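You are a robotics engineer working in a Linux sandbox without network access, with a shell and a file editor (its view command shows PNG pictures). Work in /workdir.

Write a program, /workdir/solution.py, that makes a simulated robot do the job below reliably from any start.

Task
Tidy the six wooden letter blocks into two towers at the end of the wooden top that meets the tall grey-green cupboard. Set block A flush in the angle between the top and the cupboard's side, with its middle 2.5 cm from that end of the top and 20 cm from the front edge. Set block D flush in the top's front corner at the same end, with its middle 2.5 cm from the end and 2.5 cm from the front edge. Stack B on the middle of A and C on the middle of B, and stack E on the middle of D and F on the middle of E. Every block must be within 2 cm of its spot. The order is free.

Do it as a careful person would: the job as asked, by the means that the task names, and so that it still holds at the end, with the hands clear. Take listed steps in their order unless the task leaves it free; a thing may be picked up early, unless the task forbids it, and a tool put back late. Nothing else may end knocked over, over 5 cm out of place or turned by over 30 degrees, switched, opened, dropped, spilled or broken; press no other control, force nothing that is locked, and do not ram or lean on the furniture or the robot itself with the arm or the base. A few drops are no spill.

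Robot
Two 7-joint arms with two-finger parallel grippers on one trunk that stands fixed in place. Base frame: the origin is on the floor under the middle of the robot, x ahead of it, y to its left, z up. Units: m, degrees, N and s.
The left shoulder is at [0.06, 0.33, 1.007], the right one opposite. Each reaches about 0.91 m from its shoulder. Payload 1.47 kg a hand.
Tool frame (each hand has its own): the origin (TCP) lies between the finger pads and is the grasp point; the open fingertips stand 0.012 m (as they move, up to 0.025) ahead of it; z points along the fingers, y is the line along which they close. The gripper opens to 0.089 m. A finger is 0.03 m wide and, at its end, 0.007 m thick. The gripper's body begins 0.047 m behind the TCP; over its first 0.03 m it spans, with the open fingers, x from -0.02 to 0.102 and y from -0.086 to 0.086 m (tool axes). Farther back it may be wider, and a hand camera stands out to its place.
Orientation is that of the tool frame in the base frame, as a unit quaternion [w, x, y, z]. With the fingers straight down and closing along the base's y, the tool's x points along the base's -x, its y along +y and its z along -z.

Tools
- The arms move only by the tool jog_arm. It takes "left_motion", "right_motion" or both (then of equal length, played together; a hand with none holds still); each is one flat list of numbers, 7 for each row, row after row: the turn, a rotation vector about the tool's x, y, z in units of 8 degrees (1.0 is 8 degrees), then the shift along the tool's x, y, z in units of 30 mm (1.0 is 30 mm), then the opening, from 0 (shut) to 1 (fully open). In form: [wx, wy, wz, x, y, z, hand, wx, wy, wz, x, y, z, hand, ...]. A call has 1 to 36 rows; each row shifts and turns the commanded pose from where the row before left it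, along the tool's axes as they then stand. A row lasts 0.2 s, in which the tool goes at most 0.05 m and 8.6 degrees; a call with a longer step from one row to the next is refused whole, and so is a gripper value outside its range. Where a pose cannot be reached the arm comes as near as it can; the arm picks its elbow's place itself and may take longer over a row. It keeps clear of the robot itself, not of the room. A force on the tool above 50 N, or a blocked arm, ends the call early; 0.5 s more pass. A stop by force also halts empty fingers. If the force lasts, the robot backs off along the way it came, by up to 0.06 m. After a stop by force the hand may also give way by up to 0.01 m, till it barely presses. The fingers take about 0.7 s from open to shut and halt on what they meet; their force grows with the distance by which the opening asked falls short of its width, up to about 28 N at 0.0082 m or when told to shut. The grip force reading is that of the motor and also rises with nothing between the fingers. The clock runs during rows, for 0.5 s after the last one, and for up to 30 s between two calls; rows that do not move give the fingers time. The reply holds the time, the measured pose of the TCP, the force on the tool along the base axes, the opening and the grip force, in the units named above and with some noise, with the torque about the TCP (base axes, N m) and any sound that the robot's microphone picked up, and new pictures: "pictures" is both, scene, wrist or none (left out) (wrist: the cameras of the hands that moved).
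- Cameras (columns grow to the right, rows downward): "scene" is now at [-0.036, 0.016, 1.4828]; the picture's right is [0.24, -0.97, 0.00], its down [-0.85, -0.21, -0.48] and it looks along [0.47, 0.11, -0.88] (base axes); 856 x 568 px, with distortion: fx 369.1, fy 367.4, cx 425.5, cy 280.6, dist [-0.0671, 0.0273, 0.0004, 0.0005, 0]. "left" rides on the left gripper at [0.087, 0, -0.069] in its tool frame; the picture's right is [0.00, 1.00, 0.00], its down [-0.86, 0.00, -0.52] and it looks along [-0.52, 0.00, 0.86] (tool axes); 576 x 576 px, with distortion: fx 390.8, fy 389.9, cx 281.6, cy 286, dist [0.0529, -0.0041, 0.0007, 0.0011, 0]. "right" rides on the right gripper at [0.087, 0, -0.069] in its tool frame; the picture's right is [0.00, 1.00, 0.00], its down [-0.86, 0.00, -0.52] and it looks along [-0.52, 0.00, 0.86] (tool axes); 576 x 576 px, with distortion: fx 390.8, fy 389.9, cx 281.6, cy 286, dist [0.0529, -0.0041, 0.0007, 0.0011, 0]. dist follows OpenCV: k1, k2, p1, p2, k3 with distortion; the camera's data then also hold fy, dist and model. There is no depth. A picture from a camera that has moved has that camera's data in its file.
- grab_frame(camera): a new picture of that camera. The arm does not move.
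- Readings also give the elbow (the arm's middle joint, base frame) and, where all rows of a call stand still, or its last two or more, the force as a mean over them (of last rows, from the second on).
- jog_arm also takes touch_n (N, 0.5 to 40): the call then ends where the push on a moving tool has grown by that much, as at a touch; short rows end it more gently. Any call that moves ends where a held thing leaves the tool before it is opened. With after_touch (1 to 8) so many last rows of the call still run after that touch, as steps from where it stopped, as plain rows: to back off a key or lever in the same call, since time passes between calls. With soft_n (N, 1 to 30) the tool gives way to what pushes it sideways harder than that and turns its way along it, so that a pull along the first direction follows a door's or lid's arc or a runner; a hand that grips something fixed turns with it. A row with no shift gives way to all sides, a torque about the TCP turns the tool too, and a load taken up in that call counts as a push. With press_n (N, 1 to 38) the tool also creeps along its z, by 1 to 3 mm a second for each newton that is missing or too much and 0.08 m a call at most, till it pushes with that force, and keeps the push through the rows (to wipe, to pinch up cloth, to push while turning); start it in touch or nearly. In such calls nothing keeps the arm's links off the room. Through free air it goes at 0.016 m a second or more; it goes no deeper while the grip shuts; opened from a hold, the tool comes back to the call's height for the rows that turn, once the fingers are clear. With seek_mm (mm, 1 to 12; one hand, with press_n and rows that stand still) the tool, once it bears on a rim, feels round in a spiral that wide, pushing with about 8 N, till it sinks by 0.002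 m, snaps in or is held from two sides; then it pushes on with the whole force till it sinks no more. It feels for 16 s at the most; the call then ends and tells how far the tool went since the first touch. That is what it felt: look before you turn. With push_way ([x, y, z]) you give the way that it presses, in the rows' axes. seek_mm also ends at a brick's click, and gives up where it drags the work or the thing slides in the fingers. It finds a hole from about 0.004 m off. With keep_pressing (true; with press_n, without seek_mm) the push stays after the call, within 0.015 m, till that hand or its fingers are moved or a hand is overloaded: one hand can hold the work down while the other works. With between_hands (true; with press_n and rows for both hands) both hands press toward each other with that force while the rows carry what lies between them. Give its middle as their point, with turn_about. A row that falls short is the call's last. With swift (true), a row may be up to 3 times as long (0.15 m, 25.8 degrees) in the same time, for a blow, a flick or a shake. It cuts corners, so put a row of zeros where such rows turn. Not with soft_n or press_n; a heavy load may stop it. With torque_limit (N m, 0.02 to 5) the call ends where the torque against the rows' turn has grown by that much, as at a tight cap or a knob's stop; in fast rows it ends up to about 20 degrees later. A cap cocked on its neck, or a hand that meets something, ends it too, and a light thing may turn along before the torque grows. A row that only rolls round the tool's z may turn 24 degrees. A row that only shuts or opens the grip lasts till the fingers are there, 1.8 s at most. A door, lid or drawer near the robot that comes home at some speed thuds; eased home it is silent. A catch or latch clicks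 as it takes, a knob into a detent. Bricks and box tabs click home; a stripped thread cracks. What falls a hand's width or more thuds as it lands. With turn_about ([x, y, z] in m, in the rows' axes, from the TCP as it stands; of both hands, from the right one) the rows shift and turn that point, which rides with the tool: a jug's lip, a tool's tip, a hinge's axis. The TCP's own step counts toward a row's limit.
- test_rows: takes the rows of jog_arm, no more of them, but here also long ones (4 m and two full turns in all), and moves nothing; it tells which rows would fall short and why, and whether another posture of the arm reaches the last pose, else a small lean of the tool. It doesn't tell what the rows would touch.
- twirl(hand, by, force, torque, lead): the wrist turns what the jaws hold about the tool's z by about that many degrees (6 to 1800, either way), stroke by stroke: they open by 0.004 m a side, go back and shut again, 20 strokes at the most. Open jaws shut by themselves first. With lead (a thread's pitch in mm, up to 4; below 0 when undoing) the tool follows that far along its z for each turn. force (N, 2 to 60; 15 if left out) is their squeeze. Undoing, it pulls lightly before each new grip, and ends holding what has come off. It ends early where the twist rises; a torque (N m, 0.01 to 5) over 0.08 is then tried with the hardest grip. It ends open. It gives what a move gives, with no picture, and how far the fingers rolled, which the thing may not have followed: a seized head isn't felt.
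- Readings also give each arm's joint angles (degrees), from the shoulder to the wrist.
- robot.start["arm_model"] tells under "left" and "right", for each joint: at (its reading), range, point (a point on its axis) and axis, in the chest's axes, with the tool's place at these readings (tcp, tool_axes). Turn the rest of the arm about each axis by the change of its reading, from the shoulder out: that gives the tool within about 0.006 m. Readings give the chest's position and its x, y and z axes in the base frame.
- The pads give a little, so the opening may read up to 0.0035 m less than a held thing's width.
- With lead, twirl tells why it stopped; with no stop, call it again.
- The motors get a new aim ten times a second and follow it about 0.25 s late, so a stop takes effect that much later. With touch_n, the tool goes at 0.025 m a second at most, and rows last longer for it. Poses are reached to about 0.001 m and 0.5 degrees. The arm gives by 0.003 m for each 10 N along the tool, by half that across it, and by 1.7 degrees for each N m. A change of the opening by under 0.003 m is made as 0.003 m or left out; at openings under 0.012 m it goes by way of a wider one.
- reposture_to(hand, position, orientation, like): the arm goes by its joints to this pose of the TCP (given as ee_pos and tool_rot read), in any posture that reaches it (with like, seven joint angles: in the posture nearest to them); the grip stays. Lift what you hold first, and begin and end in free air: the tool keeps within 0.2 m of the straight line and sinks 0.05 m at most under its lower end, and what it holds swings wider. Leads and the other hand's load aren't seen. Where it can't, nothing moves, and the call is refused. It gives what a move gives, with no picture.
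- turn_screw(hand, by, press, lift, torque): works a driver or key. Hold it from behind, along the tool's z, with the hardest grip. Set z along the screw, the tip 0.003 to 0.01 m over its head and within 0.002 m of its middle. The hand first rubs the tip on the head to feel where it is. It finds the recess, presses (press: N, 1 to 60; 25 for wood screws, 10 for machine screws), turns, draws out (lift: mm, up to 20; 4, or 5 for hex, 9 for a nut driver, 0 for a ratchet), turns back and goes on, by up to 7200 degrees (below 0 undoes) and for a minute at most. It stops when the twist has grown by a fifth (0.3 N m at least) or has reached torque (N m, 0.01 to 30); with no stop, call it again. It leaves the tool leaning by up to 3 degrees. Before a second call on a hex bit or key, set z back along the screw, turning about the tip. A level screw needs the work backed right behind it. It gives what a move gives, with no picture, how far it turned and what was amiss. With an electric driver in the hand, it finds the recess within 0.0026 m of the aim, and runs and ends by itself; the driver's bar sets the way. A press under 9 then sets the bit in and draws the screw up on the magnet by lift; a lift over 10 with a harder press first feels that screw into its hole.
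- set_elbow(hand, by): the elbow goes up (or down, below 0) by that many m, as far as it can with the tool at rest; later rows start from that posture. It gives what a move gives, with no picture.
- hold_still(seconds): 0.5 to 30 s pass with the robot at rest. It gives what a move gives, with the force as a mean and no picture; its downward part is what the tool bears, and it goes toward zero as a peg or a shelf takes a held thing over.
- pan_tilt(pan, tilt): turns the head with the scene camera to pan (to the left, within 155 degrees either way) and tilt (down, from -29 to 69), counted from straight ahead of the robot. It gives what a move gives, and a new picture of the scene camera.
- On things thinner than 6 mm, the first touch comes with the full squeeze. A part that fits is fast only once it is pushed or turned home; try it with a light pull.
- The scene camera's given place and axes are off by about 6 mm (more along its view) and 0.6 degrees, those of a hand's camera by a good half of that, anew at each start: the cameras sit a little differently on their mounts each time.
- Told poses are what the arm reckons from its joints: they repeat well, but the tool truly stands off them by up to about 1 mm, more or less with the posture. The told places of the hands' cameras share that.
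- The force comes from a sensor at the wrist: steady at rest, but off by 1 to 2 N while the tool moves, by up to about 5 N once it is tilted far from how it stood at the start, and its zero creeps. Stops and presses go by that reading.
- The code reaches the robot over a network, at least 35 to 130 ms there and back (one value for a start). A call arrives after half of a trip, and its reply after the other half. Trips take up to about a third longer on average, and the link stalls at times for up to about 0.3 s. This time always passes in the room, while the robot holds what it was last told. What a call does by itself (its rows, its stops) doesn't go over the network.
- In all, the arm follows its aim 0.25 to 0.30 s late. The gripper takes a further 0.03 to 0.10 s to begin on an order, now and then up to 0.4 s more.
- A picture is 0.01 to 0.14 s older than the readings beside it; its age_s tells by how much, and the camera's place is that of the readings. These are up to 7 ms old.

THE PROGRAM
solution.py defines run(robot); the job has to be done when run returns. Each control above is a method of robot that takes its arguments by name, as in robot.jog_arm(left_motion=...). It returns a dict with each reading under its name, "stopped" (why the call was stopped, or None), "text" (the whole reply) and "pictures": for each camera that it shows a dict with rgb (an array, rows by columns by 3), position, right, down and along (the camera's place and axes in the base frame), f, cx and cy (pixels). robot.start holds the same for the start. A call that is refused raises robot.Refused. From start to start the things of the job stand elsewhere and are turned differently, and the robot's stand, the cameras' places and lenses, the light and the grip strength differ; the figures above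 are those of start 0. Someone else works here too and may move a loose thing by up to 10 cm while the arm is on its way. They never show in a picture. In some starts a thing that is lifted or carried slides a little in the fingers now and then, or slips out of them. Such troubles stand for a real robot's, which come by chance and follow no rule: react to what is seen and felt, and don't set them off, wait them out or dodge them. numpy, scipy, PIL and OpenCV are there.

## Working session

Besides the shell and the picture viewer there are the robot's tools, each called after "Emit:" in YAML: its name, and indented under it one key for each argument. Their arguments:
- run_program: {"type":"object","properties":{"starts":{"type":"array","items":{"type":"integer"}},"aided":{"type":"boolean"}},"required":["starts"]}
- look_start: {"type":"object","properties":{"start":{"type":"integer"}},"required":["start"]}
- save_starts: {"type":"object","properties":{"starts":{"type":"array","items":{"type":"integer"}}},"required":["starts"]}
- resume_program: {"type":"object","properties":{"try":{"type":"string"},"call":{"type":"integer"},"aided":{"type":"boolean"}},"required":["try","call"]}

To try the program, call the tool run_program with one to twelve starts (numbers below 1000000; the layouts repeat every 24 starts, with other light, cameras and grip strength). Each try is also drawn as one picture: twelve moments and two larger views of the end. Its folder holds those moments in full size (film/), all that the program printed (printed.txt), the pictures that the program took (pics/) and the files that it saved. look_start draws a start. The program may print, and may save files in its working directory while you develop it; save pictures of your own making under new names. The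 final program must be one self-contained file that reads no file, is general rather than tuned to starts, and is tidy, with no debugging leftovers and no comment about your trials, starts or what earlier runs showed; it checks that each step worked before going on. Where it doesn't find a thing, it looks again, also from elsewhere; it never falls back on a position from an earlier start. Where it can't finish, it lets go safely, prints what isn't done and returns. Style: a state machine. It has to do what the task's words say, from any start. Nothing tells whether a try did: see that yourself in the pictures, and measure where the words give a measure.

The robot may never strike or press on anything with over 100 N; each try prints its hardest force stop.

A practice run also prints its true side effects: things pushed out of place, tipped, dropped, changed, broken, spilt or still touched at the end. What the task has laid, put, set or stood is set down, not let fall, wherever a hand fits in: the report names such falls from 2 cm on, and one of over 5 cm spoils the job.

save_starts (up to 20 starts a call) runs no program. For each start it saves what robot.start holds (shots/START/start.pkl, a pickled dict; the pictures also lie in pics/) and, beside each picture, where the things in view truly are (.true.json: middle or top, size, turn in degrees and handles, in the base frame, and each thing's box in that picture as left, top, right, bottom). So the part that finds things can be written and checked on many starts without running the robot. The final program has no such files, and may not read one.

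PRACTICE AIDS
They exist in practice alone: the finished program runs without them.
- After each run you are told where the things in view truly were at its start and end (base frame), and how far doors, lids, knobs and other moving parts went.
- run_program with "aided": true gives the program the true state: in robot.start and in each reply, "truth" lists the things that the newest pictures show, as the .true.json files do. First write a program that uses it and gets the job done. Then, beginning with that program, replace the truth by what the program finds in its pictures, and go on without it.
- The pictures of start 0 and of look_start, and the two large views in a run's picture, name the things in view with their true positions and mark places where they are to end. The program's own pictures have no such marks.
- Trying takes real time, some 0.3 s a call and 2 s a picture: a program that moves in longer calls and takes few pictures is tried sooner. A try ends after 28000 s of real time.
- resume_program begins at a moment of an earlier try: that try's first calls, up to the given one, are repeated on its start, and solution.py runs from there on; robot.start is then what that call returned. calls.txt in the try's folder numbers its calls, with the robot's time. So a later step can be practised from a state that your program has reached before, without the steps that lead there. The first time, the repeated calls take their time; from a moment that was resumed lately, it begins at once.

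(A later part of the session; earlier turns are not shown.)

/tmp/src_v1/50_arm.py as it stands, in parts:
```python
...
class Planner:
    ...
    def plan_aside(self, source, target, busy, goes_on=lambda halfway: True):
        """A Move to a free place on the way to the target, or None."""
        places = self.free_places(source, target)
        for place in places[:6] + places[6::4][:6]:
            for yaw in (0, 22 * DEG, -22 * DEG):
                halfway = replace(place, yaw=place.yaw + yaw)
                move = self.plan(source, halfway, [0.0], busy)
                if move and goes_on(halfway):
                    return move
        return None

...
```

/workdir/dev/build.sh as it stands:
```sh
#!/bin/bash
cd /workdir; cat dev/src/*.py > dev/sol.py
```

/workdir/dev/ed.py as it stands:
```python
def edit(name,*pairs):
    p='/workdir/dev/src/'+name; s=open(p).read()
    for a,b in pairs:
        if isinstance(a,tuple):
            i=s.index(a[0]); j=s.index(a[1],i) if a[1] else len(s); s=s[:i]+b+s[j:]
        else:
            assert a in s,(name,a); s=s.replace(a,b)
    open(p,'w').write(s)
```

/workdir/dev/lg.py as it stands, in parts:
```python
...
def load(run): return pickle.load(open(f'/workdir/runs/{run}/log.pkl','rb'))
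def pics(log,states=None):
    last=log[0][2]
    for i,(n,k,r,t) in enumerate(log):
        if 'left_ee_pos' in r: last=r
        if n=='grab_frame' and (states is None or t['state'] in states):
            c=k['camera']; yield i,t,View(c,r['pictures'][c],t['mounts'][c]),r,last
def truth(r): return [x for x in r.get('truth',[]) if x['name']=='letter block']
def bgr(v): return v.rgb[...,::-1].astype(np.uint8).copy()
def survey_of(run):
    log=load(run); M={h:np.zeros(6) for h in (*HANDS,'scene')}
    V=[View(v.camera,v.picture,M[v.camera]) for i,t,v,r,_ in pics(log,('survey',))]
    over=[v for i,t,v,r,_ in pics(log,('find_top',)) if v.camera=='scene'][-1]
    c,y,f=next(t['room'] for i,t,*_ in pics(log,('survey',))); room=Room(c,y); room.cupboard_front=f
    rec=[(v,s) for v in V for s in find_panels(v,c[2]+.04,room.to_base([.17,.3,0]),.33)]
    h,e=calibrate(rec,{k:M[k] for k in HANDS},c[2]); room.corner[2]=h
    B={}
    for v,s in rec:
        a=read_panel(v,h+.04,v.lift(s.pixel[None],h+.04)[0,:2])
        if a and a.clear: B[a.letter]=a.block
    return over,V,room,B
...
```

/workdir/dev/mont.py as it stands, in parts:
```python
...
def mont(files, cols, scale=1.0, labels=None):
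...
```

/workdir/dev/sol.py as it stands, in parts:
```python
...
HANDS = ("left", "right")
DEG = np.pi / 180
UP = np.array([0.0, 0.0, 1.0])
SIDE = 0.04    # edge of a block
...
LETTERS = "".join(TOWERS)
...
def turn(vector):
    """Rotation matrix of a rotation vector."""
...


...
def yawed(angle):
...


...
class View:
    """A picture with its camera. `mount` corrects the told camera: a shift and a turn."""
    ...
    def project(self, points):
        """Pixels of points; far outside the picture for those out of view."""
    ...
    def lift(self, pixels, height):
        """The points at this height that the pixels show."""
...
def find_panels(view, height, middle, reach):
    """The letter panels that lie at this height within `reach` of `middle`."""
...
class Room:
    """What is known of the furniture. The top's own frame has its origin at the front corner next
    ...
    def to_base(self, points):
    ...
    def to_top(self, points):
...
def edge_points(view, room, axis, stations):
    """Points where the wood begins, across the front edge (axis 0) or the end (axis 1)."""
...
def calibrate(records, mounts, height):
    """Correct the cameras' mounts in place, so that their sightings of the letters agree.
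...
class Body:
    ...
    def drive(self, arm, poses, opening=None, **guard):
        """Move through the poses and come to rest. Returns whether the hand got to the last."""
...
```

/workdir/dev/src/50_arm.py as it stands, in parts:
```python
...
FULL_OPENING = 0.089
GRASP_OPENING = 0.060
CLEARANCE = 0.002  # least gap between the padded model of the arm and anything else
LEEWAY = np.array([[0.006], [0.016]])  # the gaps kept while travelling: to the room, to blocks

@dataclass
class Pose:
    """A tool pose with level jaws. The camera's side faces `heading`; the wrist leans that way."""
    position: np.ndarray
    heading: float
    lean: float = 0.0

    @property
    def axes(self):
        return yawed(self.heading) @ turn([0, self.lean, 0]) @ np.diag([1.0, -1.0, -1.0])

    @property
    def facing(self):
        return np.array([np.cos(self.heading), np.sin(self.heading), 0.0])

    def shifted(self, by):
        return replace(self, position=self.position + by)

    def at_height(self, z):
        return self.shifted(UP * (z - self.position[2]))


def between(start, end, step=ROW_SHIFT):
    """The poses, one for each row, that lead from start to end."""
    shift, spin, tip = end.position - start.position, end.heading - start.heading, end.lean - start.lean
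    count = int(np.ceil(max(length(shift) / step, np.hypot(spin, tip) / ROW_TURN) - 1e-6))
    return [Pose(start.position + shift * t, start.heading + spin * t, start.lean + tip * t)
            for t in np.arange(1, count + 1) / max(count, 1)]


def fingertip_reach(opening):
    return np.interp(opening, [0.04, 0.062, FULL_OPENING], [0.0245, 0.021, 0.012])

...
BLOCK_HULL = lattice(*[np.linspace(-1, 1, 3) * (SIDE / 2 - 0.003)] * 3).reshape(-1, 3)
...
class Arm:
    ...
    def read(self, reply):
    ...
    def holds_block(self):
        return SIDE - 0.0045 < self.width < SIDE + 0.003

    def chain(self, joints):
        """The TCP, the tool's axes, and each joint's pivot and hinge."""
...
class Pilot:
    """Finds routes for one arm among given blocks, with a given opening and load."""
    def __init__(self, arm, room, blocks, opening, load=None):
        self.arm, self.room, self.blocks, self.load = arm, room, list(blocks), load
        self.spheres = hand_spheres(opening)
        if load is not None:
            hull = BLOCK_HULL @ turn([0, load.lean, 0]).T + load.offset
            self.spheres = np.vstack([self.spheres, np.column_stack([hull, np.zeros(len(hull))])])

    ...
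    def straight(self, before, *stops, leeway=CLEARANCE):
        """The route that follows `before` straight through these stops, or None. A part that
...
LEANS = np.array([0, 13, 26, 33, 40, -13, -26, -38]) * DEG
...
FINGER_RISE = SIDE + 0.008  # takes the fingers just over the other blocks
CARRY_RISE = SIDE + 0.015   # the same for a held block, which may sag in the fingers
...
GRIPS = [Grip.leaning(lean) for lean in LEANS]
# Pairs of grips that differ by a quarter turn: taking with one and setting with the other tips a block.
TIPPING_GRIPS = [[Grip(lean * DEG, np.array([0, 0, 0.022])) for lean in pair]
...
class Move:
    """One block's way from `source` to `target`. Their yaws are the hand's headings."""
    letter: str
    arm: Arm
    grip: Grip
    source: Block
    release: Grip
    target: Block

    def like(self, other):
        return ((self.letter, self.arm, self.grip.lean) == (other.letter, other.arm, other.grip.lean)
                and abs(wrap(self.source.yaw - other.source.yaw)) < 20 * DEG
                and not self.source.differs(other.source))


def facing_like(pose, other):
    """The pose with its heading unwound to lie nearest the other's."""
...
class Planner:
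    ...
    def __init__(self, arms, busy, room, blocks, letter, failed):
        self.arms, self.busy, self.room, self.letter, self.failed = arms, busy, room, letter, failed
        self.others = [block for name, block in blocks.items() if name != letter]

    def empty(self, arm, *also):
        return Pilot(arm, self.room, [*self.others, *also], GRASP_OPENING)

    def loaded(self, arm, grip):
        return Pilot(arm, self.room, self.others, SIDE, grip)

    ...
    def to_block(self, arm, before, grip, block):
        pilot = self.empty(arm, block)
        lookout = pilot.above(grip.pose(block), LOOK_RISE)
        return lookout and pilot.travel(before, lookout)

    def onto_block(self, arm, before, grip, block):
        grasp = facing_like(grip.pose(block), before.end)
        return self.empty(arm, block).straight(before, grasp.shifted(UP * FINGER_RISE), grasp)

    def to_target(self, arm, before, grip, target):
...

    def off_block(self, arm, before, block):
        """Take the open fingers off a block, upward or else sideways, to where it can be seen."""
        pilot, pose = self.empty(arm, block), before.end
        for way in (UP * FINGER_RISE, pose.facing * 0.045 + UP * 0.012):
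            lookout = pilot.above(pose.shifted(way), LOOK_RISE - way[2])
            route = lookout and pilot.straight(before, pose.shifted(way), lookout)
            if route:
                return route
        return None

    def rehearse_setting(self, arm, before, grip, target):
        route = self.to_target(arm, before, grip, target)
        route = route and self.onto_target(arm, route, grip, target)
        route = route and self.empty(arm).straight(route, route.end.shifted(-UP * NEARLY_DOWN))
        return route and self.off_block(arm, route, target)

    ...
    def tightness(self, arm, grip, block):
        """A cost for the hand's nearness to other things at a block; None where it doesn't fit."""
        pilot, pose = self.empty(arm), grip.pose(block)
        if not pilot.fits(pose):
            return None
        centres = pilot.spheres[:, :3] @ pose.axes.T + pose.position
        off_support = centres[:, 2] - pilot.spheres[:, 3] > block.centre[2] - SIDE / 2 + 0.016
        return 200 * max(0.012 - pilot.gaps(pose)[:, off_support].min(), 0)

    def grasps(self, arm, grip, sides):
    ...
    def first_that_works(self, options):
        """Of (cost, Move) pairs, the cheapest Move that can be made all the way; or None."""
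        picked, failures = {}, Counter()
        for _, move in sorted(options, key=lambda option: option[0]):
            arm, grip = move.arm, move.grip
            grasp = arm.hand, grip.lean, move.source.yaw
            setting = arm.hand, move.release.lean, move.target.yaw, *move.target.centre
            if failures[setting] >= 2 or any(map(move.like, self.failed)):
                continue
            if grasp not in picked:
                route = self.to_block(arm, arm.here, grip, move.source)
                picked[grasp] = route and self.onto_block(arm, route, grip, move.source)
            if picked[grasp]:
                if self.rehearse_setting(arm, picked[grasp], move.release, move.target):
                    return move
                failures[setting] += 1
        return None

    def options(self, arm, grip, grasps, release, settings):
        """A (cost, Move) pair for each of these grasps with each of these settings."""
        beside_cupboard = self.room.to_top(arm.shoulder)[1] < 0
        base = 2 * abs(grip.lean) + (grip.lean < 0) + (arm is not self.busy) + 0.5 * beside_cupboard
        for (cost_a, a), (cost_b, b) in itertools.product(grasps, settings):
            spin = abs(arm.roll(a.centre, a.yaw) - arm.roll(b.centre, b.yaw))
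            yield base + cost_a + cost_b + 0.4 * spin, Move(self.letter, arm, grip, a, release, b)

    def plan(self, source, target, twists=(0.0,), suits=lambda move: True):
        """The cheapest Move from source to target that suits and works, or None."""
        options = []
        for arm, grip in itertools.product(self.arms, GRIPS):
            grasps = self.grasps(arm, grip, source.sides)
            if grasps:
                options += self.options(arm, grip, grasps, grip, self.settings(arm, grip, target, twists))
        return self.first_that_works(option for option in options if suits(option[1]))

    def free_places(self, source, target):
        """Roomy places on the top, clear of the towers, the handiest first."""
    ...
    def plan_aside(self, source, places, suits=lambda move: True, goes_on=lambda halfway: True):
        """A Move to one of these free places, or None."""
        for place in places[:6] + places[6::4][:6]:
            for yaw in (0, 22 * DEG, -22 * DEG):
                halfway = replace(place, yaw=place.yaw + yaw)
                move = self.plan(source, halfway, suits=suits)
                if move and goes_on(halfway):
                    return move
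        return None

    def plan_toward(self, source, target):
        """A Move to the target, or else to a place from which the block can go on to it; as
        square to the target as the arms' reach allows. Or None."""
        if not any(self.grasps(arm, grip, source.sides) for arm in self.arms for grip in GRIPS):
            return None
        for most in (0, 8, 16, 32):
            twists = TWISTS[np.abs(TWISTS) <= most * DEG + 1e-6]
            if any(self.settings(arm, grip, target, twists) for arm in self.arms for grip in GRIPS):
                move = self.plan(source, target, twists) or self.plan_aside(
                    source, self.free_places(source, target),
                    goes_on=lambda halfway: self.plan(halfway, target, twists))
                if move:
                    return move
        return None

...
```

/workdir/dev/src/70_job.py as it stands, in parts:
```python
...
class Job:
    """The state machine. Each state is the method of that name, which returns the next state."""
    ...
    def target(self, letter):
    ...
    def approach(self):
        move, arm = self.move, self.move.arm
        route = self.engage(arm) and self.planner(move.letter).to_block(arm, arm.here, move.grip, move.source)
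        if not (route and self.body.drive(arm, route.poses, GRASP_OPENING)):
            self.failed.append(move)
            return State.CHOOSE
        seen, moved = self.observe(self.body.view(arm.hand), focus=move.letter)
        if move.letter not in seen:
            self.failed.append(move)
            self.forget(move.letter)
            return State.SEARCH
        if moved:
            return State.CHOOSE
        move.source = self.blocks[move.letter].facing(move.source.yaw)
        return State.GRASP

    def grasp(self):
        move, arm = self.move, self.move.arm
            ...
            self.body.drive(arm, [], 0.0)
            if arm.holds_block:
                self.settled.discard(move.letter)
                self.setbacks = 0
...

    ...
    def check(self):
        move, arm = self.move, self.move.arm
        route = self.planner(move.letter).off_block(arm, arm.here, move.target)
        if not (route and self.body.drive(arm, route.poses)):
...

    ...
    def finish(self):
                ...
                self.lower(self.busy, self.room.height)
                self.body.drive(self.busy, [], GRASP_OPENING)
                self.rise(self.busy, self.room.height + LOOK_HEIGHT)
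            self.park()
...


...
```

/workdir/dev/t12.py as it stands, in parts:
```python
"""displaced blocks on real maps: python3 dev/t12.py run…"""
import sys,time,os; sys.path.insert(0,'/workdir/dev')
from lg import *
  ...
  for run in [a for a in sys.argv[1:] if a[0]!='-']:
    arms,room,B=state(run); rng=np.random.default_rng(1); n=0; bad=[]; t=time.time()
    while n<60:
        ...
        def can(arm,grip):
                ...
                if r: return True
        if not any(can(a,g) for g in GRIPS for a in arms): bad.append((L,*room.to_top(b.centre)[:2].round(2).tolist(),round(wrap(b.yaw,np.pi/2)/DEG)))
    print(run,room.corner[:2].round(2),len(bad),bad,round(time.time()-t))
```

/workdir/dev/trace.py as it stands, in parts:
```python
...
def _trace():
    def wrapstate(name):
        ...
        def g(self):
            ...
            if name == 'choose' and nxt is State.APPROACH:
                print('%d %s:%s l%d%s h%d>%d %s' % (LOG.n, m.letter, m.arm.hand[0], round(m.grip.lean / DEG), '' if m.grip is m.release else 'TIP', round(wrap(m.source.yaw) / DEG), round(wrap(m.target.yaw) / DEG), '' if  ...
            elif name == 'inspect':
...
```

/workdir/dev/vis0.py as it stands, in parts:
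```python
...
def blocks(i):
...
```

View /tmp/m.png

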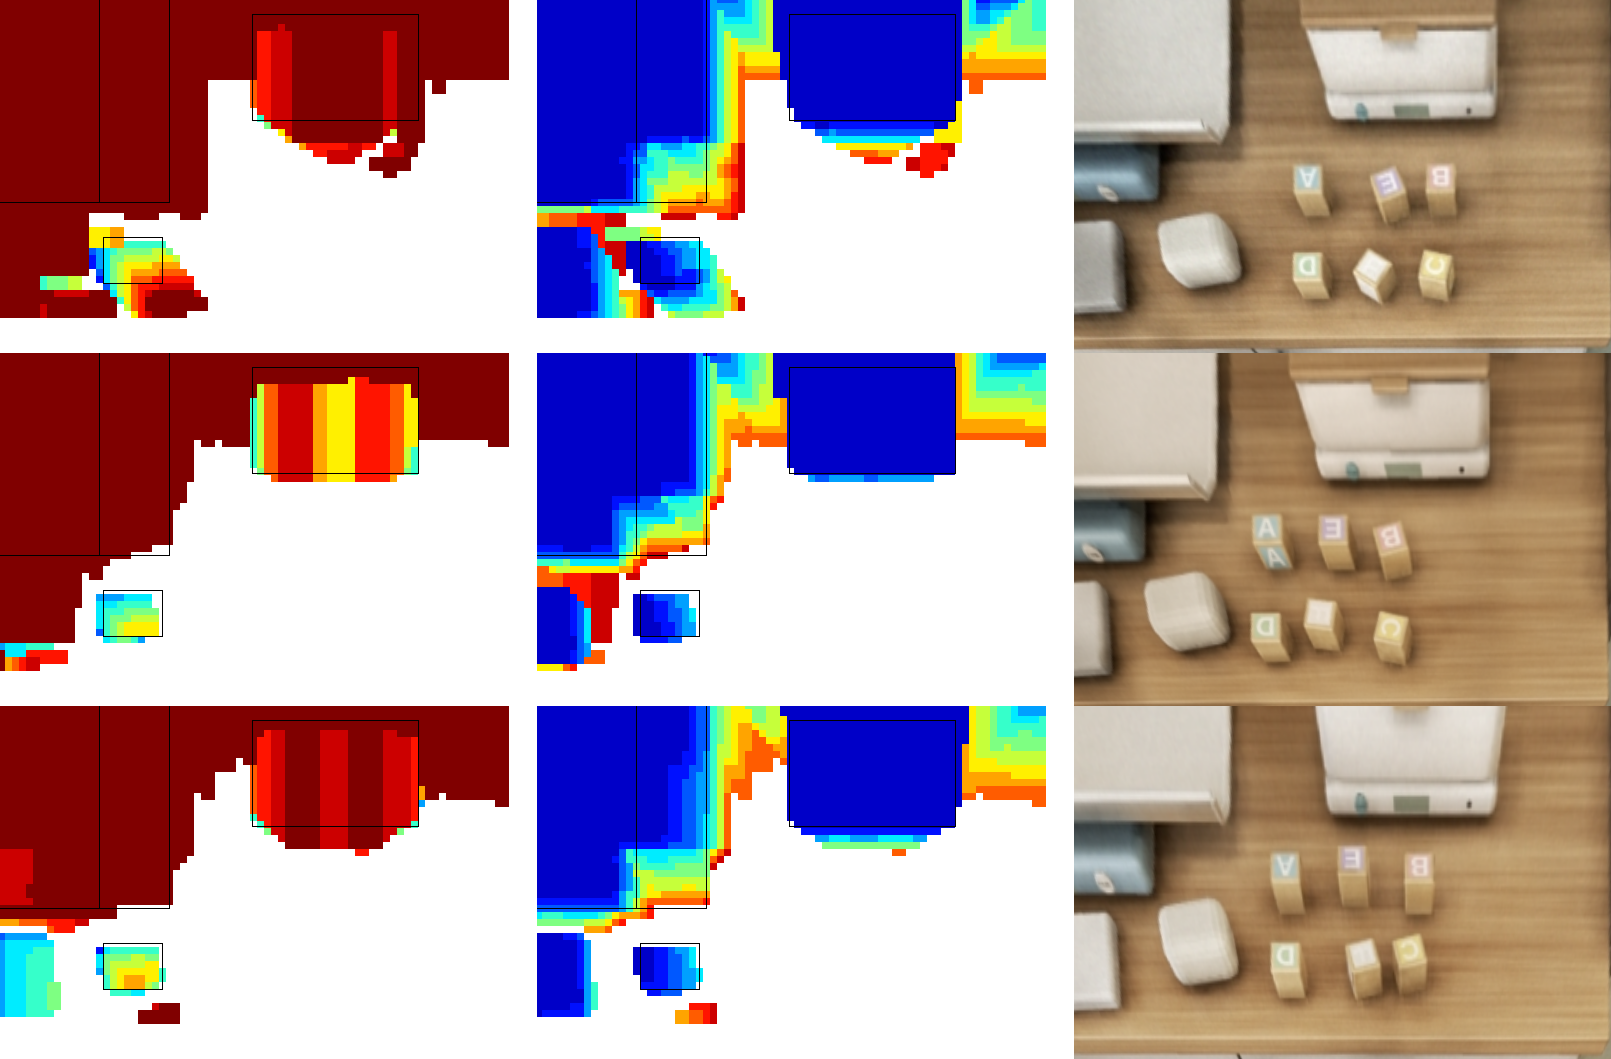

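```bash
cd /workdir; cat > /tmp/e.py <<'E'
import sys; sys.path.insert(0,'/workdir/dev')
from ed import edit
edit('50_arm.py',
('GRASP_OPENING = 0.060\n',''),
('''            hull = BLOCK_HULL @ turn([0, load.lean, 0]).T + load.offset
''','''            hull = BLOCK_HULL @ (turn([0, load.lean, 0]) @ yawed(load.askew)).T + load.offset
'''),
('''        return SIDE - 0.0045 < self.width < SIDE + 0.003

''','''        return SIDE - 0.0045 < self.width < SIDE * np.sqrt(2)

'''),
(('@dataclass\nclass Grip:','# Pairs of grips'),'''@dataclass
class Grip:
    """How a block sits in the hand: the lean at which it is level, its middle in the tool, and
    how far it is turned from square to the jaws."""
    lean: float
    offset: np.ndarray
    askew: float = 0.0

    @classmethod
    def leaning(cls, lean, askew=0.0):
        """The deepest grip at this lean that keeps the fingertips off the block's support."""
        lowest = fingertip_reach(SIDE) * np.cos(lean) + 0.016 * abs(np.sin(lean))
        return cls(lean, np.array([0, 0, (lowest + 0.006 - SIDE / 2) / np.cos(lean)]), askew)

    @property
    def width(self):
        return SIDE * (np.cos(self.askew) + abs(np.sin(self.askew)))

    @property
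    def opening(self):
        return self.width + (0.012 if self.askew else 0.02)

    def pose(self, block):
        """The tool's pose on a block, with the camera's side toward the block's own x."""
        pose = Pose(block.centre, block.yaw + self.askew, self.lean)
        return pose.shifted(-pose.axes @ self.offset)


GRIPS = [Grip.leaning(lean) for lean in LEANS]
# Grips by a block's upright edges, only for fetching it out of a tight place.
EDGE_GRIPS = [Grip.leaning(lean, askew * DEG) for lean in LEANS for askew in (45, 28, -28)]
'''),
('''    def empty(self, arm, *also):
        return Pilot(arm, self.room, [*self.others, *also], GRASP_OPENING)
''','''    def empty(self, arm, grip, *also):
        return Pilot(arm, self.room, [*self.others, *also], grip.opening)
'''),
('self.others, SIDE, grip)','self.others, grip.width, grip)'),
('''        pilot = self.empty(arm, block)
        lookout =''','''        pilot = self.empty(arm, grip, block)
        lookout ='''),
('''        grasp = facing_like(grip.pose(block), before.end)
        return self.empty(arm, block).straight(before, grasp.shifted(UP * CARRY_RISE), grasp)
'''.replace('CARRY','FINGER'),'''        """Down around a block: from above, or else along the fingers."""
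        pilot, grasp = self.empty(arm, grip, block), facing_like(grip.pose(block), before.end)
        return (pilot.straight(before, grasp.shifted(UP * FINGER_RISE), grasp)
                or pilot.straight(before, grasp.shifted(-grasp.axes[:, 2] * 0.055), grasp))
'''),
('def off_block(self, arm, before, block):','def off_block(self, arm, before, grip, block):'),
('pilot, pose = self.empty(arm, block), before.end','pilot, pose = self.empty(arm, grip, block), before.end'),
('self.empty(arm).straight(','self.empty(arm, grip).straight('),
('self.off_block(arm, route, target)','self.off_block(arm, route, grip, target)'),
('pilot, pose = self.empty(arm), grip.pose(block)','pilot, pose = self.empty(arm, grip), grip.pose(block)'),
)
E
python3 /tmp/e.py; bash dev/build.sh; cat > /tmp/e.py <<'E'
s=open('/workdir/dev/t12.py').read()
s=s.replace("if not any(can(a,g) for g in GRIPS for a in arms): bad","if any(can(a,g) for g in GRIPS for a in arms): continue\n        n1+=1\n        if any(can(a,g) for g in EDGE_GRIPS for a in arms): continue\n        n2+=1\n        if not any(can(a,Grip.leaning(l*DEG,k*DEG)) for l in (-50,-58) for k in (0,45,28,-28) for a in arms): bad")
s=s.replace("n=0; bad=[]","n=n1=n2=0; bad=[]").replace("len(bad),bad","n1,n2,len(bad),bad")
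open('/workdir/dev/t12.py','w').write(s)
E
python3 /tmp/e.py; OMP_NUM_THREADS=1 python3 dev/t12.py 009_start1 009_start3 009_start4 009_start5
```

```text
009_start1 [ 0.4  -0.17] 7 5 3 [('A', 0.16, 0.55, -9), ('A', 0.21, 0.56, -19), ('D', 0.05, 0.54, -4)] 4
009_start3 [ 0.56 -0.27] 10 6 4 [('E', 0.28, 0.35, -6), ('E', 0.28, 0.32, 0), ('A', 0.2, 0.54, -2), ('B', 0.28, 0.25, -3)] 4
009_start4 [ 0.36 -0.17] 7 4 2 [('A', 0.17, 0.55, 1), ('A', 0.22, 0.57, -8)] 5
009_start5 [ 0.41 -0.18] 7 3 1 [('A', 0.22, 0.56, 0)] 12
```

```bash
cd /workdir; cat > /tmp/e.py <<'E'
import sys; sys.path.insert(0,'/workdir/dev')
from ed import edit
edit('50_arm.py',
('@dataclass\nclass Grip:','@dataclass(eq=False)\nclass Grip:'),
(('# Grips by a block','# Pairs of grips'),'''# Low grips, and grips by a block's upright edges: only for fetching it out of a tight place.
FETCHING_GRIPS = [Grip.leaning(lean, askew * DEG) for lean in (*LEANS, -50 * DEG, -58 * DEG)
                  for askew in (0, 45, 28, -28) if askew or lean < LEANS.min()]
'''),
('''Their yaws are the hand's headings."""''','''The camera is over their sides at +x."""'''),
('''        return ((self.letter, self.arm, self.grip.lean) == (other.letter, other.arm, other.grip.lean)''',
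'''        return ((self.letter, self.arm, self.grip) == (other.letter, other.arm, other.grip)'''),
('''        self.others = [block for name, block in blocks.items() if name != letter]
''','''        self.others = [block for name, block in blocks.items() if name != letter]
        self.takings = {}  # the routes onto the block that have been sought
'''),
('''    def rehearse_setting(''','''    def rehearse_taking(self, arm, grip, block):
        key = arm, grip, block.yaw, *block.centre
        if key not in self.takings:
            route = self.to_block(arm, arm.here, grip, block)
            self.takings[key] = route and self.onto_block(arm, route, grip, block)
        return self.takings[key]

    def rehearse_setting('''),
(('        picked, failures = {}, Counter()','    def options('),'''        failures = Counter()
        for _, move in sorted(options, key=lambda option: option[0]):
            setting = move.arm, move.release, move.target.yaw, *move.target.centre
            if failures[setting] >= 2 or any(map(move.like, self.failed)):
                continue
            taken = self.rehearse_taking(move.arm, move.grip, move.source)
            if taken:
                if self.rehearse_setting(move.arm, taken, move.release, move.target):
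                    return move
                failures[setting] += 1
        return None

'''),
('''        base = 2 * abs(grip.lean) + (grip.lean < 0) + (arm is not self.busy) + 0.5 * beside_cupboard
''','''        base = (2 * abs(grip.lean) + (grip.lean < 0) + bool(grip.askew)
                + (arm is not self.busy) + 0.5 * beside_cupboard)
'''),
('''    def plan(self, source, target, twists=(0.0,), suits=lambda move: True):''','''    def can_take(self, source, grips):
        return any(self.rehearse_taking(arm, grip, side) for grip in grips for arm in self.arms
                   for _, side in self.grasps(arm, grip, source.sides))

    def plan(self, source, target, twists=(0.0,), grips=GRIPS, suits=lambda move: True):'''),
('''        for arm, grip in itertools.product(self.arms, GRIPS):
            grasps''','''        for arm, grip in itertools.product(self.arms, grips):
            grasps'''),
('''        """A Move to one of these free places, or None."""
''','''        """A Move to one of these free places, or None."""
        grips = next((grips for grips in (GRIPS, FETCHING_GRIPS) if self.can_take(source, grips)), [])
'''),
('self.plan(source, halfway, suits=suits)','self.plan(source, halfway, grips=grips, suits=suits)'),
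('''        if not any(self.grasps(arm, grip, source.sides) for arm in self.arms for grip in GRIPS):
            return None
''','''        places = self.free_places(source, target)
        if not self.can_take(source, GRIPS):
            return self.plan_aside(source, places)
'''),
('''                    source, self.free_places(source, target),
                    goes_on=lambda''','''                    source, places, goes_on=lambda'''),
)
edit('70_job.py',
('route.poses, GRASP_OPENING)','route.poses, move.grip.opening)'),
('''            if arm.holds_block:
                self.settled''','''            if arm.holds_block and arm.width < move.grip.width + 0.003:
                self.settled'''),
('self.body.drive(self.busy, [], GRASP_OPENING)','self.body.drive(self.busy, [], self.move.grip.opening)'),
('GRASP_OPENING','move.grip.opening'),
('off_block(arm, arm.here, move.target)','off_block(arm, arm.here, move.release, move.target)'),
)
s=open('/workdir/dev/trace.py').read()
s=s.replace("'' if m.grip is m.release else 'TIP',","'TIP' if m.grip is not m.release else 'k%d' % round(m.grip.askew / DEG) if m.grip.askew else '',")
open('/workdir/dev/trace.py','w').write(s)
E
python3 /tmp/e.py; cat > dev/x_tumble.py <<'E'

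# ---- practice-only experiment: tumble blocks on purpose, then forget about it
_survey = Job.survey
def _s(self):
    nxt = _survey(self)
    k = int(abs(self.room.corner[0]) * 20 + abs(self.room.corner[1]) * 20)
    for j, L in enumerate('AC'):
        self.lying[L] = self.blocks[L].yaw + (k + j) % 3 * np.pi / 2
    return nxt
Job.survey = _s
E
bash dev/mk.sh dev/x_tumble.py
```

```text
(no output)
```

Emit:
run_program:
  starts: [6,17]
  aided: true

```text
start 6: the program ran to its end; ended at 936 s after 331 calls; force stops 0; side effects: none; picture: runs/010_start6/film.png
truly, at the start (base frame, m): letter block middle [0.6, 0.204, 0.87], turned 90.0 degrees; letter block middle [0.6, 0.024, 0.87], turned 90.0 degrees; letter block middle [0.475, 0.006, 0.87], turned -146.0 degrees; letter block middle [0.48, 0.204, 0.87], turned 90.0 degrees; letter block middle [0.619, 0.106, 0.87], turned -62.0 degrees; letter block middle [0.497, 0.123, 0.87], turned -169.0 degrees; used nappy middle [0.51, 0.35, 0.877]; linen cupboard door middle [0.538, -0.484, 1.07], turned to 0.0 degrees (shut 0.0, open 100.0)
truly, at the end (base frame, m): letter block middle [0.607, -0.197, 0.87], turned -180.0 degrees; letter block middle [0.608, -0.196, 0.91], turned -90.0 degrees; letter block middle [0.609, -0.196, 0.95], turned 90.0 degrees; letter block middle [0.432, -0.198, 0.87], turned 90.0 degrees; letter block middle [0.432, -0.197, 0.91], turned -90.0 degrees; letter block middle [0.433, -0.197, 0.95], turned 90.0 degrees; linen cupboard door middle [0.538, -0.484, 1.07], turned to 0.0 degrees (shut 0.0, open 100.0); fresh nappy middle [0.5, 0.53, 0.861]; used nappy middle [0.51, 0.35, 0.877]; baby scale tare button middle [0.594, 0.48, 0.877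], slid to -0.0 (shut 0.0, open 0.002); bath thermometer middle [0.49, 0.736, 0.862], turned 90.0 degrees
truly, parts that move: linen cupboard door turns from 0 (shut) to 100 (open) degrees: 0 at the start, 0 to 0 on the way, 0 at the end; baby scale tare button slides from 0 (shut) to 2 (open) mm: -0 at the start, -0 to -0 on the way, -0 at the end; wipes warmer power button slides from 0 (shut) to 2 (open) mm: -0 at the start, -0 to -0 on the way, -0 at the end; wipes warmer lid turns from 0 (shut) to 105 (open) degrees: -0 at the start, -0 to -0 on the way, -0 at the end; bath thermometer power button slides from 0 (shut) to 2 (open) mm: -0 at the start, -0 to -0 on the way, -0 at the end; cleaning cupboard door turns from 0 (shut) to 100 (open) degrees: 0 at the start, 0 to 0 on the way, 0 at the end
room [ 0.4063 -0.2219  0.8495] 0.04 0.124 ABCDEF
38 A:l l0 h180>-90 [0.596 0.208 0.87 ]
48 choose>INSPECT
56 inspect {'C': -55} 0
56 A:l l26 h1>90 
58 approach>CHOOSE
58 A:l l33 h90>90 
64 set_down>PUT_AWAY
64 put_away>CARRY
67 set_down>PUT_AWAY
67 put_away>CARRY
69 set_down>PUT_AWAY
69 put_away>CARRY
71 set_down>PUT_AWAY
72 put_away>DROPPED
75 dropped>CHOOSE
75 choose>INSPECT
83 inspect {'C': -55} 0
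83 A:l l26 h91>90 
   [88 jog_arm t=228.3] stopped in row 7 (left hand): the held thing left the tool; the commanded pose is now the measured one
88 carry>DROPPED
91 dropped>CHOOSE
91 choose>SEARCH
95 search>CHOOSE
95 choose>INSPECT
103 inspect {'C': -55} 0
103 A:r l26 h-165>90 
115 B:r l33 h-90>90 
128 C:r l33TIP h-55>-90 [ 0.536 -0.062  0.87 ]
138 choose>INSPECT
146 inspect {'C': 90} 0
146 C:r l33TIP h90>0 [ 0.566 -0.092  0.87 ]
156 choose>INSPECT
164 inspect {} 0
164 C:r l26 h91>90 
175 D:r l0 h-90>-90 
185 E:r l13 h-152>-180 
196 F:r l0 h-79>-90 
   [201 jog_arm t=549.1] heard: thud | stopped in row 8 (right hand): the held thing left the tool; the commanded pose is now the measured one
201 carry>DROPPED
204 dropped>CHOOSE
204 choose>SEARCH
212 search>INSPECT
220 inspect {'F': -60} 0
220 F:r l33TIP h-60>-90 [ 0.476 -0.032  0.87 ]
222 approach>SEARCH
230 search>INSPECT
238 inspect {'F': -60} 0
238 F:r l40TIP h-60>-90 [ 0.476 -0.032  0.87 ]
240 approach>SEARCH
248 search>INSPECT
256 inspect {'F': -60} 0
256 F:r l0 h30>-90 [0.476 0.058 0.87 ]
258 approach>CHOOSE
258 F:r l33TIP h-66>-90 [ 0.476 -0.032  0.87 ]
260 approach>SEARCH
268 search>INSPECT
276 inspect {'F': -60} 0
276 F:r l0 h-150>90 [0.476 0.058 0.87 ]
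287 choose>INSPECT
295 inspect {'F': -180} 0
295 F:r l33TIP h-180>90 [0.476 0.058 0.87 ]
306 choose>INSPECT
314 inspect {} 0
314 F:r l0 h91>90 
Both towers stand.
cpu 270

start 17: the program crashed; ended at 236 s after 98 calls; force stops 0; side effects: none; picture: runs/010_start17/film.png
truly, at the start (base frame, m): letter block middle [0.7, 0.23, 0.87], turned 90.0 degrees; letter block middle [0.713, 0.073, 0.87], turned 40.0 degrees; letter block middle [0.592, 0.063, 0.87], turned 22.0 degrees; letter block middle [0.58, 0.23, 0.87], turned 90.0 degrees; letter block middle [0.71, 0.14, 0.87], turned 90.0 degrees; letter block middle [0.59, 0.14, 0.87], turned 90.0 degrees; used nappy middle [0.61, 0.35, 0.877]
truly, at the end (base frame, m): letter block middle [0.7, 0.23, 0.87], turned 90.0 degrees; letter block middle [0.713, 0.073, 0.87], turned 40.0 degrees; letter block middle [0.592, 0.063, 0.87], turned 22.0 degrees; letter block middle [0.58, 0.23, 0.87], turned 90.0 degrees; letter block middle [0.71, 0.14, 0.87], turned 90.0 degrees; letter block middle [0.59, 0.14, 0.87], turned 90.0 degrees; used nappy middle [0.61, 0.35, 0.877]; baby scale tare button middle [0.694, 0.48, 0.877], slid to -0.0 (shut 0.0, open 0.002); fresh nappy middle [0.6, 0.53, 0.861]; bath thermometer power button middle [0.59, 0.695, 0.875], slid to -0.0 (shut 0.0, open 0.002); baby scale middle [0.854, 0.57, 0.901], turned -90.0 degrees; linen cupboard door middle [0.638, -0.484, 1.07], turned to 0.0 degrees (shut 0.0, open 100.0); bath thermometer middle [0.59, 0.736, 0.862], turned 90.0 degrees; wipes warmer power button middle [0.811, 0.13, 0.87], slid to -0.0 (shut 0.0, open 0.002)
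truly, parts that move: bath thermometer power button slides from 0 (shut) to 2 (open) mm: -0 at the start, -0 to -0 on the way, -0 at the end; linen cupboard door turns from 0 (shut) to 100 (open) degrees: 0 at the start, 0 to 0 on the way, 0 at the end; wipes warmer power button slides from 0 (shut) to 2 (open) mm: -0 at the start, -0 to -0 on the way, -0 at the end; wipes warmer lid turns from 0 (shut) to 105 (open) degrees: -0 at the start, -0 to -0 on the way, -0 at the end; baby scale tare button slides from 0 (shut) to 2 (open) mm: -0 at the start, -0 to -0 on the way, -0 at the end
cpu 64
Traceback (most recent call last):
  File "solution.py", line 1670, in run
    try: _run(LOG)
         ~~~~^^^^^
  File "solution.py", line 1615, in run
    Job(robot).run()
    ~~~~~~~~~~~~~~^^
  File "solution.py", line 1197, in run
    state = getattr(self, state.name.lower())()
  File "solution.py", line 1635, in g
    nxt = f(self)
  File "solution.py", line 1623, in _s
    self.lying[L] = self.blocks[L].yaw + (k + j) % 3 * np.pi / 2
                    ~~~~~~~~~~~^^^
KeyError: 'A'
```

```bash
cd /workdir; cat > /tmp/a.py <<'E'
import sys; sys.path.insert(0,'/workdir/dev')
from lg import *
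log=load('010_start6')
for i in range(58,75):
    n,k,r,t=log[i]
    print(i,n,t['state'],r.get('left_ee_pos'),r.get('left_wrist_force'),r.get('left_grip_width'),len(k.get('left_motion',[]))//7,(r.get('stopped') or '')[:60],truth(r)[0]['centre'],truth(r)[0]['tilt'],t['move'][6])
log=load('010_start17'); M={h:np.zeros(6) for h in (*HANDS,'scene')}
V=[View(v.camera,v.picture,M[v.camera]) for i,t,v,r,_ in pics(log,('survey',))]
c,y,f=next(t['room'] for i,t,*_ in pics(log,('survey',))); room=Room(c,y); print(c,y/DEG,f,len(V))
rec=[(v,s) for v in V[:13] for s in find_panels(v,c[2]+.04,room.to_base([.17,.3,0]),.33)]
print([(V.index(v),s.letter) for v,s in rec])
over=[v for i,t,v,r,_ in pics(log,('find_top',)) if v.camera=='scene'][-1]
im=bgr(over); cv2.circle(im,tuple(over.project(c).astype(int)),5,(0,0,255),2)
cv2.imwrite('/tmp/m.png',mont([cv2.resize(im,(576,382))]+[bgr(v) for v in V[:11]],6,.5))
E
OMP_NUM_THREADS=1 python3 /tmp/a.py
```

```text
58 grab_frame approach None None None 0  [0.569, 0.145, 0.87] 0 [ 0.6063 -0.1967  0.8695]
59 jog_arm approach [0.5687, 0.1556, 0.9595] [0.2, -1.2, 0.3] 0.0601 17  [0.569, 0.145, 0.87] 0 [ 0.6063 -0.1967  0.8695]
60 grab_frame approach None None None 0  [0.569, 0.145, 0.87] 0 [ 0.6063 -0.1967  0.8695]
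61 jog_arm grasp [0.5691, 0.1566, 0.8846] [0.3, -1.2, 0.9] 0.0601 5  [0.569, 0.145, 0.87] 0 [ 0.6063 -0.1967  0.8695]
62 jog_arm grasp [0.5691, 0.1566, 0.8848] [0.3, -1.2, 0.9] 0.04 2  [0.569, 0.145, 0.87] 0 [ 0.6063 -0.1967  0.8695]
63 jog_arm carry [0.6074, -0.1868, 0.9129] [0.4, -0.8, 0.4] 0.04 18  [0.607, -0.198, 0.888] 4 [ 0.6063 -0.1967  0.8695]
64 jog_arm set_down [0.6061, -0.1868, 0.898] [0.5, -0.5, 1.0] 0.04 4 stopped in row 3 (left hand): the force on the tool changed  [0.606, -0.198, 0.871] 2 [ 0.6063 -0.1967  0.8695]
65 jog_arm carry [0.4756, 0.1974, 0.9697] [-0.2, -0.3, -0.3] 0.04 33  [0.482, 0.192, 0.934] 34 [ 0.5962 -0.0917  0.8695]
66 jog_arm carry [0.5867, -0.0923, 0.9146] [0.1, -0.6, 0.4] 0.04 33  [0.598, -0.092, 0.88] 2 [ 0.5962 -0.0917  0.8695]
67 jog_arm set_down [0.5869, -0.0921, 0.9048] [0.1, -0.7, 0.7] 0.04 4 stopped in row 2 (left hand): the force on the tool changed  [0.599, -0.092, 0.871] 1 [ 0.5962 -0.0917  0.8695]
68 jog_arm carry [0.5561, -0.061, 0.915] [-0.2, -0.9, 0.2] 0.04 7  [0.568, -0.061, 0.881] 2 [ 0.5662 -0.0618  0.8695]
69 jog_arm set_down [0.5565, -0.0625, 0.9046] [0.4, -0.7, 1.0] 0.04 4 stopped in row 2 (left hand): the force on the tool changed  [0.568, -0.062, 0.87] 1 [ 0.5662 -0.0618  0.8695]
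70 jog_arm carry [0.5859, -0.0913, 0.9148] [-0.5, -0.7, 0.1] 0.04 7  [0.598, -0.091, 0.881] 1 [ 0.5962 -0.0917  0.8695]
71 jog_arm set_down [0.5862, -0.0918, 0.9046] [0.3, -0.8, 0.6] 0.04 4 stopped in row 2 (left hand): the force on the tool changed  [0.598, -0.092, 0.87] 1 [ 0.5962 -0.0917  0.8695]
72 jog_arm put_away [0.5862, -0.0921, 0.9046] [0.1, -0.8, 1.1] 0.04 20 stopped in row 3 (left hand): the force on the tool changed  [0.598, -0.092, 0.87] 1 [ 0.5962 -0.0917  0.8695]
73 jog_arm dropped [0.586, -0.0918, 0.9046] [-0.3, -0.4, 0.6] 0.0601 2  [0.598, -0.092, 0.87] 0 [ 0.5962 -0.0917  0.8695]
74 jog_arm dropped [0.5863, -0.0916, 1.0193] [-0.2, -0.3, 0.0] 0.0601 6  [0.598, -0.092, 0.87] 0 [ 0.5962 -0.0917  0.8695]
[ 0.5   -0.2    0.846] 0.0 0.13000000000000017 39
[(0, 'F'), (0, 'D'), (0, 'E'), (0, 'C'), (0, 'A'), (0, 'B'), (1, 'B'), (1, 'E'), (1, 'F'), (1, 'C'), (2, 'E'), (2, 'B'), (2, 'A'), (2, 'F'), (2, 'D'), (2, 'C'), (3, 'F'), (3, 'E'), (3, 'B'), (3, 'C'), (3, 'A'), (3, 'D'), (4, 'E'), (4, 'F'), (4, 'B'), (4, 'C'), (5, 'C'), (6, 'F'), (6, 'D'), (6, 'C'), (6, 'A'), (7, 'E'), (7, 'A'), (7, 'B'), (7, 'D'), (7, 'F'), (7, 'C'), (8, 'E'), (8, 'A'), (8, 'B'), (8, 'D'), (8, 'F'), (8, 'C'), (9, 'F'), (9, 'E'), (9, 'A'), (9, 'C'), (10, 'A'), (10, 'E'), (10, 'B'), (10, 'D'), (10, 'C'), (11, 'E'), (11, 'A'), (11, 'F'), (11, 'B'), (11, 'D'), (12, 'D')]
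```

```bash
cd /workdir; cat > /tmp/a.py <<'E'
import sys; sys.path.insert(0,'/workdir/dev')
from lg import *
log=load('010_start17'); M={h:np.zeros(6) for h in (*HANDS,'scene')}
V=[View(v.camera,v.picture,M[v.camera]) for i,t,v,r,_ in pics(log,('survey',))][:13]
c,y,f=next(t['room'] for i,t,*_ in pics(log,('survey',))); room=Room(c,y)
rec=[(v,s) for v in V[:13] for s in find_panels(v,c[2]+.04,room.to_base([.17,.3,0]),.33)]
h,e=calibrate(rec,{k:M[k] for k in HANDS},c[2]); room.corner[2]=h; print(h,e)
ims=[]
for ax,st in ((0,np.arange(.02,.5,.005)),(1,np.arange(.03,.2,.003))):
    P=[room.to_top(edge_points(v,room,ax,st))[:,ax]*1000 for v in V]
    print(ax,[(i,len(p),np.percentile(p,[10,50,90]).round().astype(int).tolist()) for i,p in enumerate(P) if len(p)])
for v in V:
    im=bgr(v); n=0
    for ax,st in ((0,np.arange(.02,.5,.005)),(1,np.arange(.03,.2,.003))):
        for p in v.project(edge_points(v,room,ax,st)): cv2.circle(im,tuple(p.astype(int)),2,(0,0,255),-1); n+=1
    if n>20: ims.append(im)
cv2.imwrite('/tmp/m.png',mont(ims[:8],4,.65))
E
OMP_NUM_THREADS=1 python3 /tmp/a.py
```

```text
0.8498525704493426 0.8683742186559975
0 [(1, 71, [4, 4, 5]), (2, 44, [5, 5, 6]), (3, 46, [6, 6, 6]), (4, 38, [6, 8, 8]), (5, 29, [4, 5, 6]), (7, 50, [7, 7, 8]), (8, 43, [6, 6, 6]), (9, 69, [5, 6, 6]), (10, 31, [6, 6, 6]), (11, 41, [5, 6, 6]), (12, 40, [6, 6, 6])]
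1 [(1, 18, [-20, -20, -18]), (5, 35, [-23, -22, -22]), (9, 31, [-27, -27, -27])]
```

View /tmp/m.png

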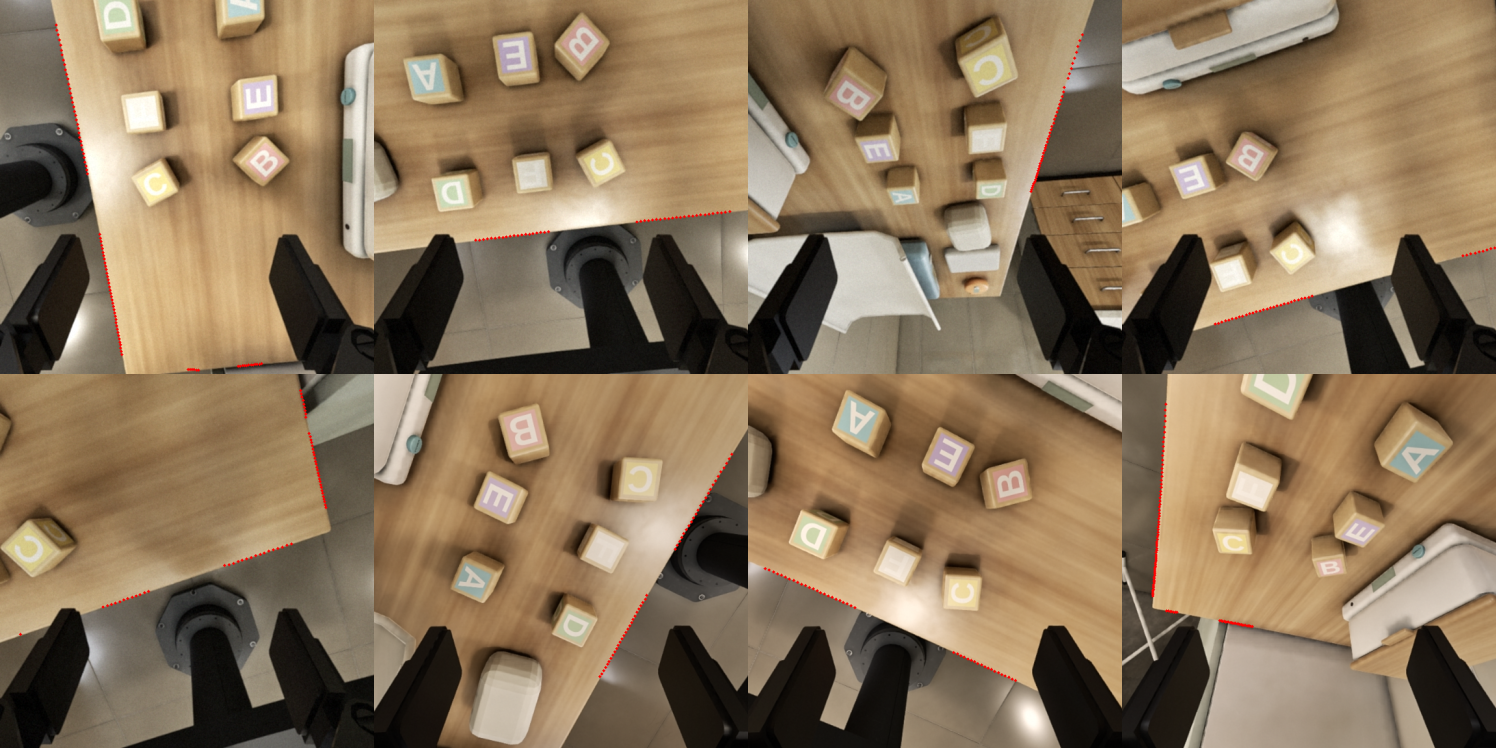

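```bash
cd /workdir; cat >> /tmp/a.py <<'E'
print({k:(m[:3]*1000).round(1).tolist()+(m[3:]/DEG).round(2).tolist() for k,m in M.items()})
T=dict(zip(LETTERS,[np.array(x['centre']) for x in truth(log[0][2])]))
for i,v in enumerate(V):
    print(i,v.camera[0],v.picture.get('age_s'),' '.join('%s%s'%(s.letter,((v.lift(s.pixel[None],.89)[0]-T[s.letter])[:2]*1000).round(1).tolist()) for w,s in rec if w is v))
for run in ('009_start3','009_start4','010_start6'):
    over,V2,room2,B=survey_of(run); rec2=[(v,s) for v in V2 for s in find_panels(v,room2.height+.04,room2.to_base([.17,.3,0]),.33)]
    print(run,calibrate(rec2,{v.camera:v.mount for v in V2},room2.height))
E
OMP_NUM_THREADS=1 python3 /tmp/a.py | tail -17
```

```text
{'left': [0.1, -7.4, 2.4, 0.12, -0.15, 0.21], 'right': [1.1, -0.7, -7.8, -0.13, 0.15, 0.2], 'scene': [0.0, 0.0, 0.0, 0.0, 0.0, 0.0]}
0 r 0.022 F[-1.5, 0.4] D[-1.2, 0.4] E[-2.4, 0.1] C[-2.2, 1.1] A[-1.7, -0.2] B[-3.2, 0.5]
1 r 0.016 B[-2.3, 0.1] E[-1.7, -0.2] F[-1.2, 0.4] C[-1.8, 0.9]
2 r 0.02 E[-1.2, 0.2] B[-1.7, 0.4] A[-0.7, -0.2] F[-0.4, 0.7] D[-0.4, 0.3] C[-1.3, 1.4]
3 r 0.048 F[-0.0, -0.4] E[-0.7, -1.1] B[-1.1, -0.5] C[-0.8, 0.5] A[-0.3, -1.8] D[0.1, -0.7]
4 r 0.019 E[-0.2, 0.1] F[0.7, 0.5] B[-0.6, 0.4] C[-0.1, 1.3]
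5 r 0.036 C[-0.6, -0.2]
6 l 0.048 F[0.6, 0.1] D[0.6, -0.0] C[0.1, 0.4] A[1.5, 0.3]
7 l 0.027 E[0.9, -0.4] A[1.1, -0.1] B[0.5, -0.3] D[0.5, -0.0] F[0.6, -0.1] C[0.6, -0.0]
8 l 0.031 E[0.7, -0.4] A[0.8, -0.4] B[0.5, -0.3] D[0.4, -0.0] F[0.7, -0.4] C[0.3, -0.3]
9 l 0.043 F[0.8, 0.2] E[0.7, -0.4] A[0.8, -0.4] C[0.2, -0.5]
10 l 0.027 A[0.7, 0.3] E[0.6, 0.2] B[0.4, 0.2] D[0.1, 0.6] C[-0.1, 0.2]
11 l 0.027 E[0.4, -0.1] A[0.6, -0.2] F[0.2, -0.3] B[0.3, -0.3] D[-0.2, 0.1]
12 l 0.035 D[0.3, -0.0]
009_start3 (np.float64(0.8497966463561022), np.float64(0.5288487165242133))
009_start4 (np.float64(0.8501472051772132), np.float64(0.4394324468527231))
010_start6 (np.float64(0.8495900496509038), np.float64(0.4933548101864549))
```

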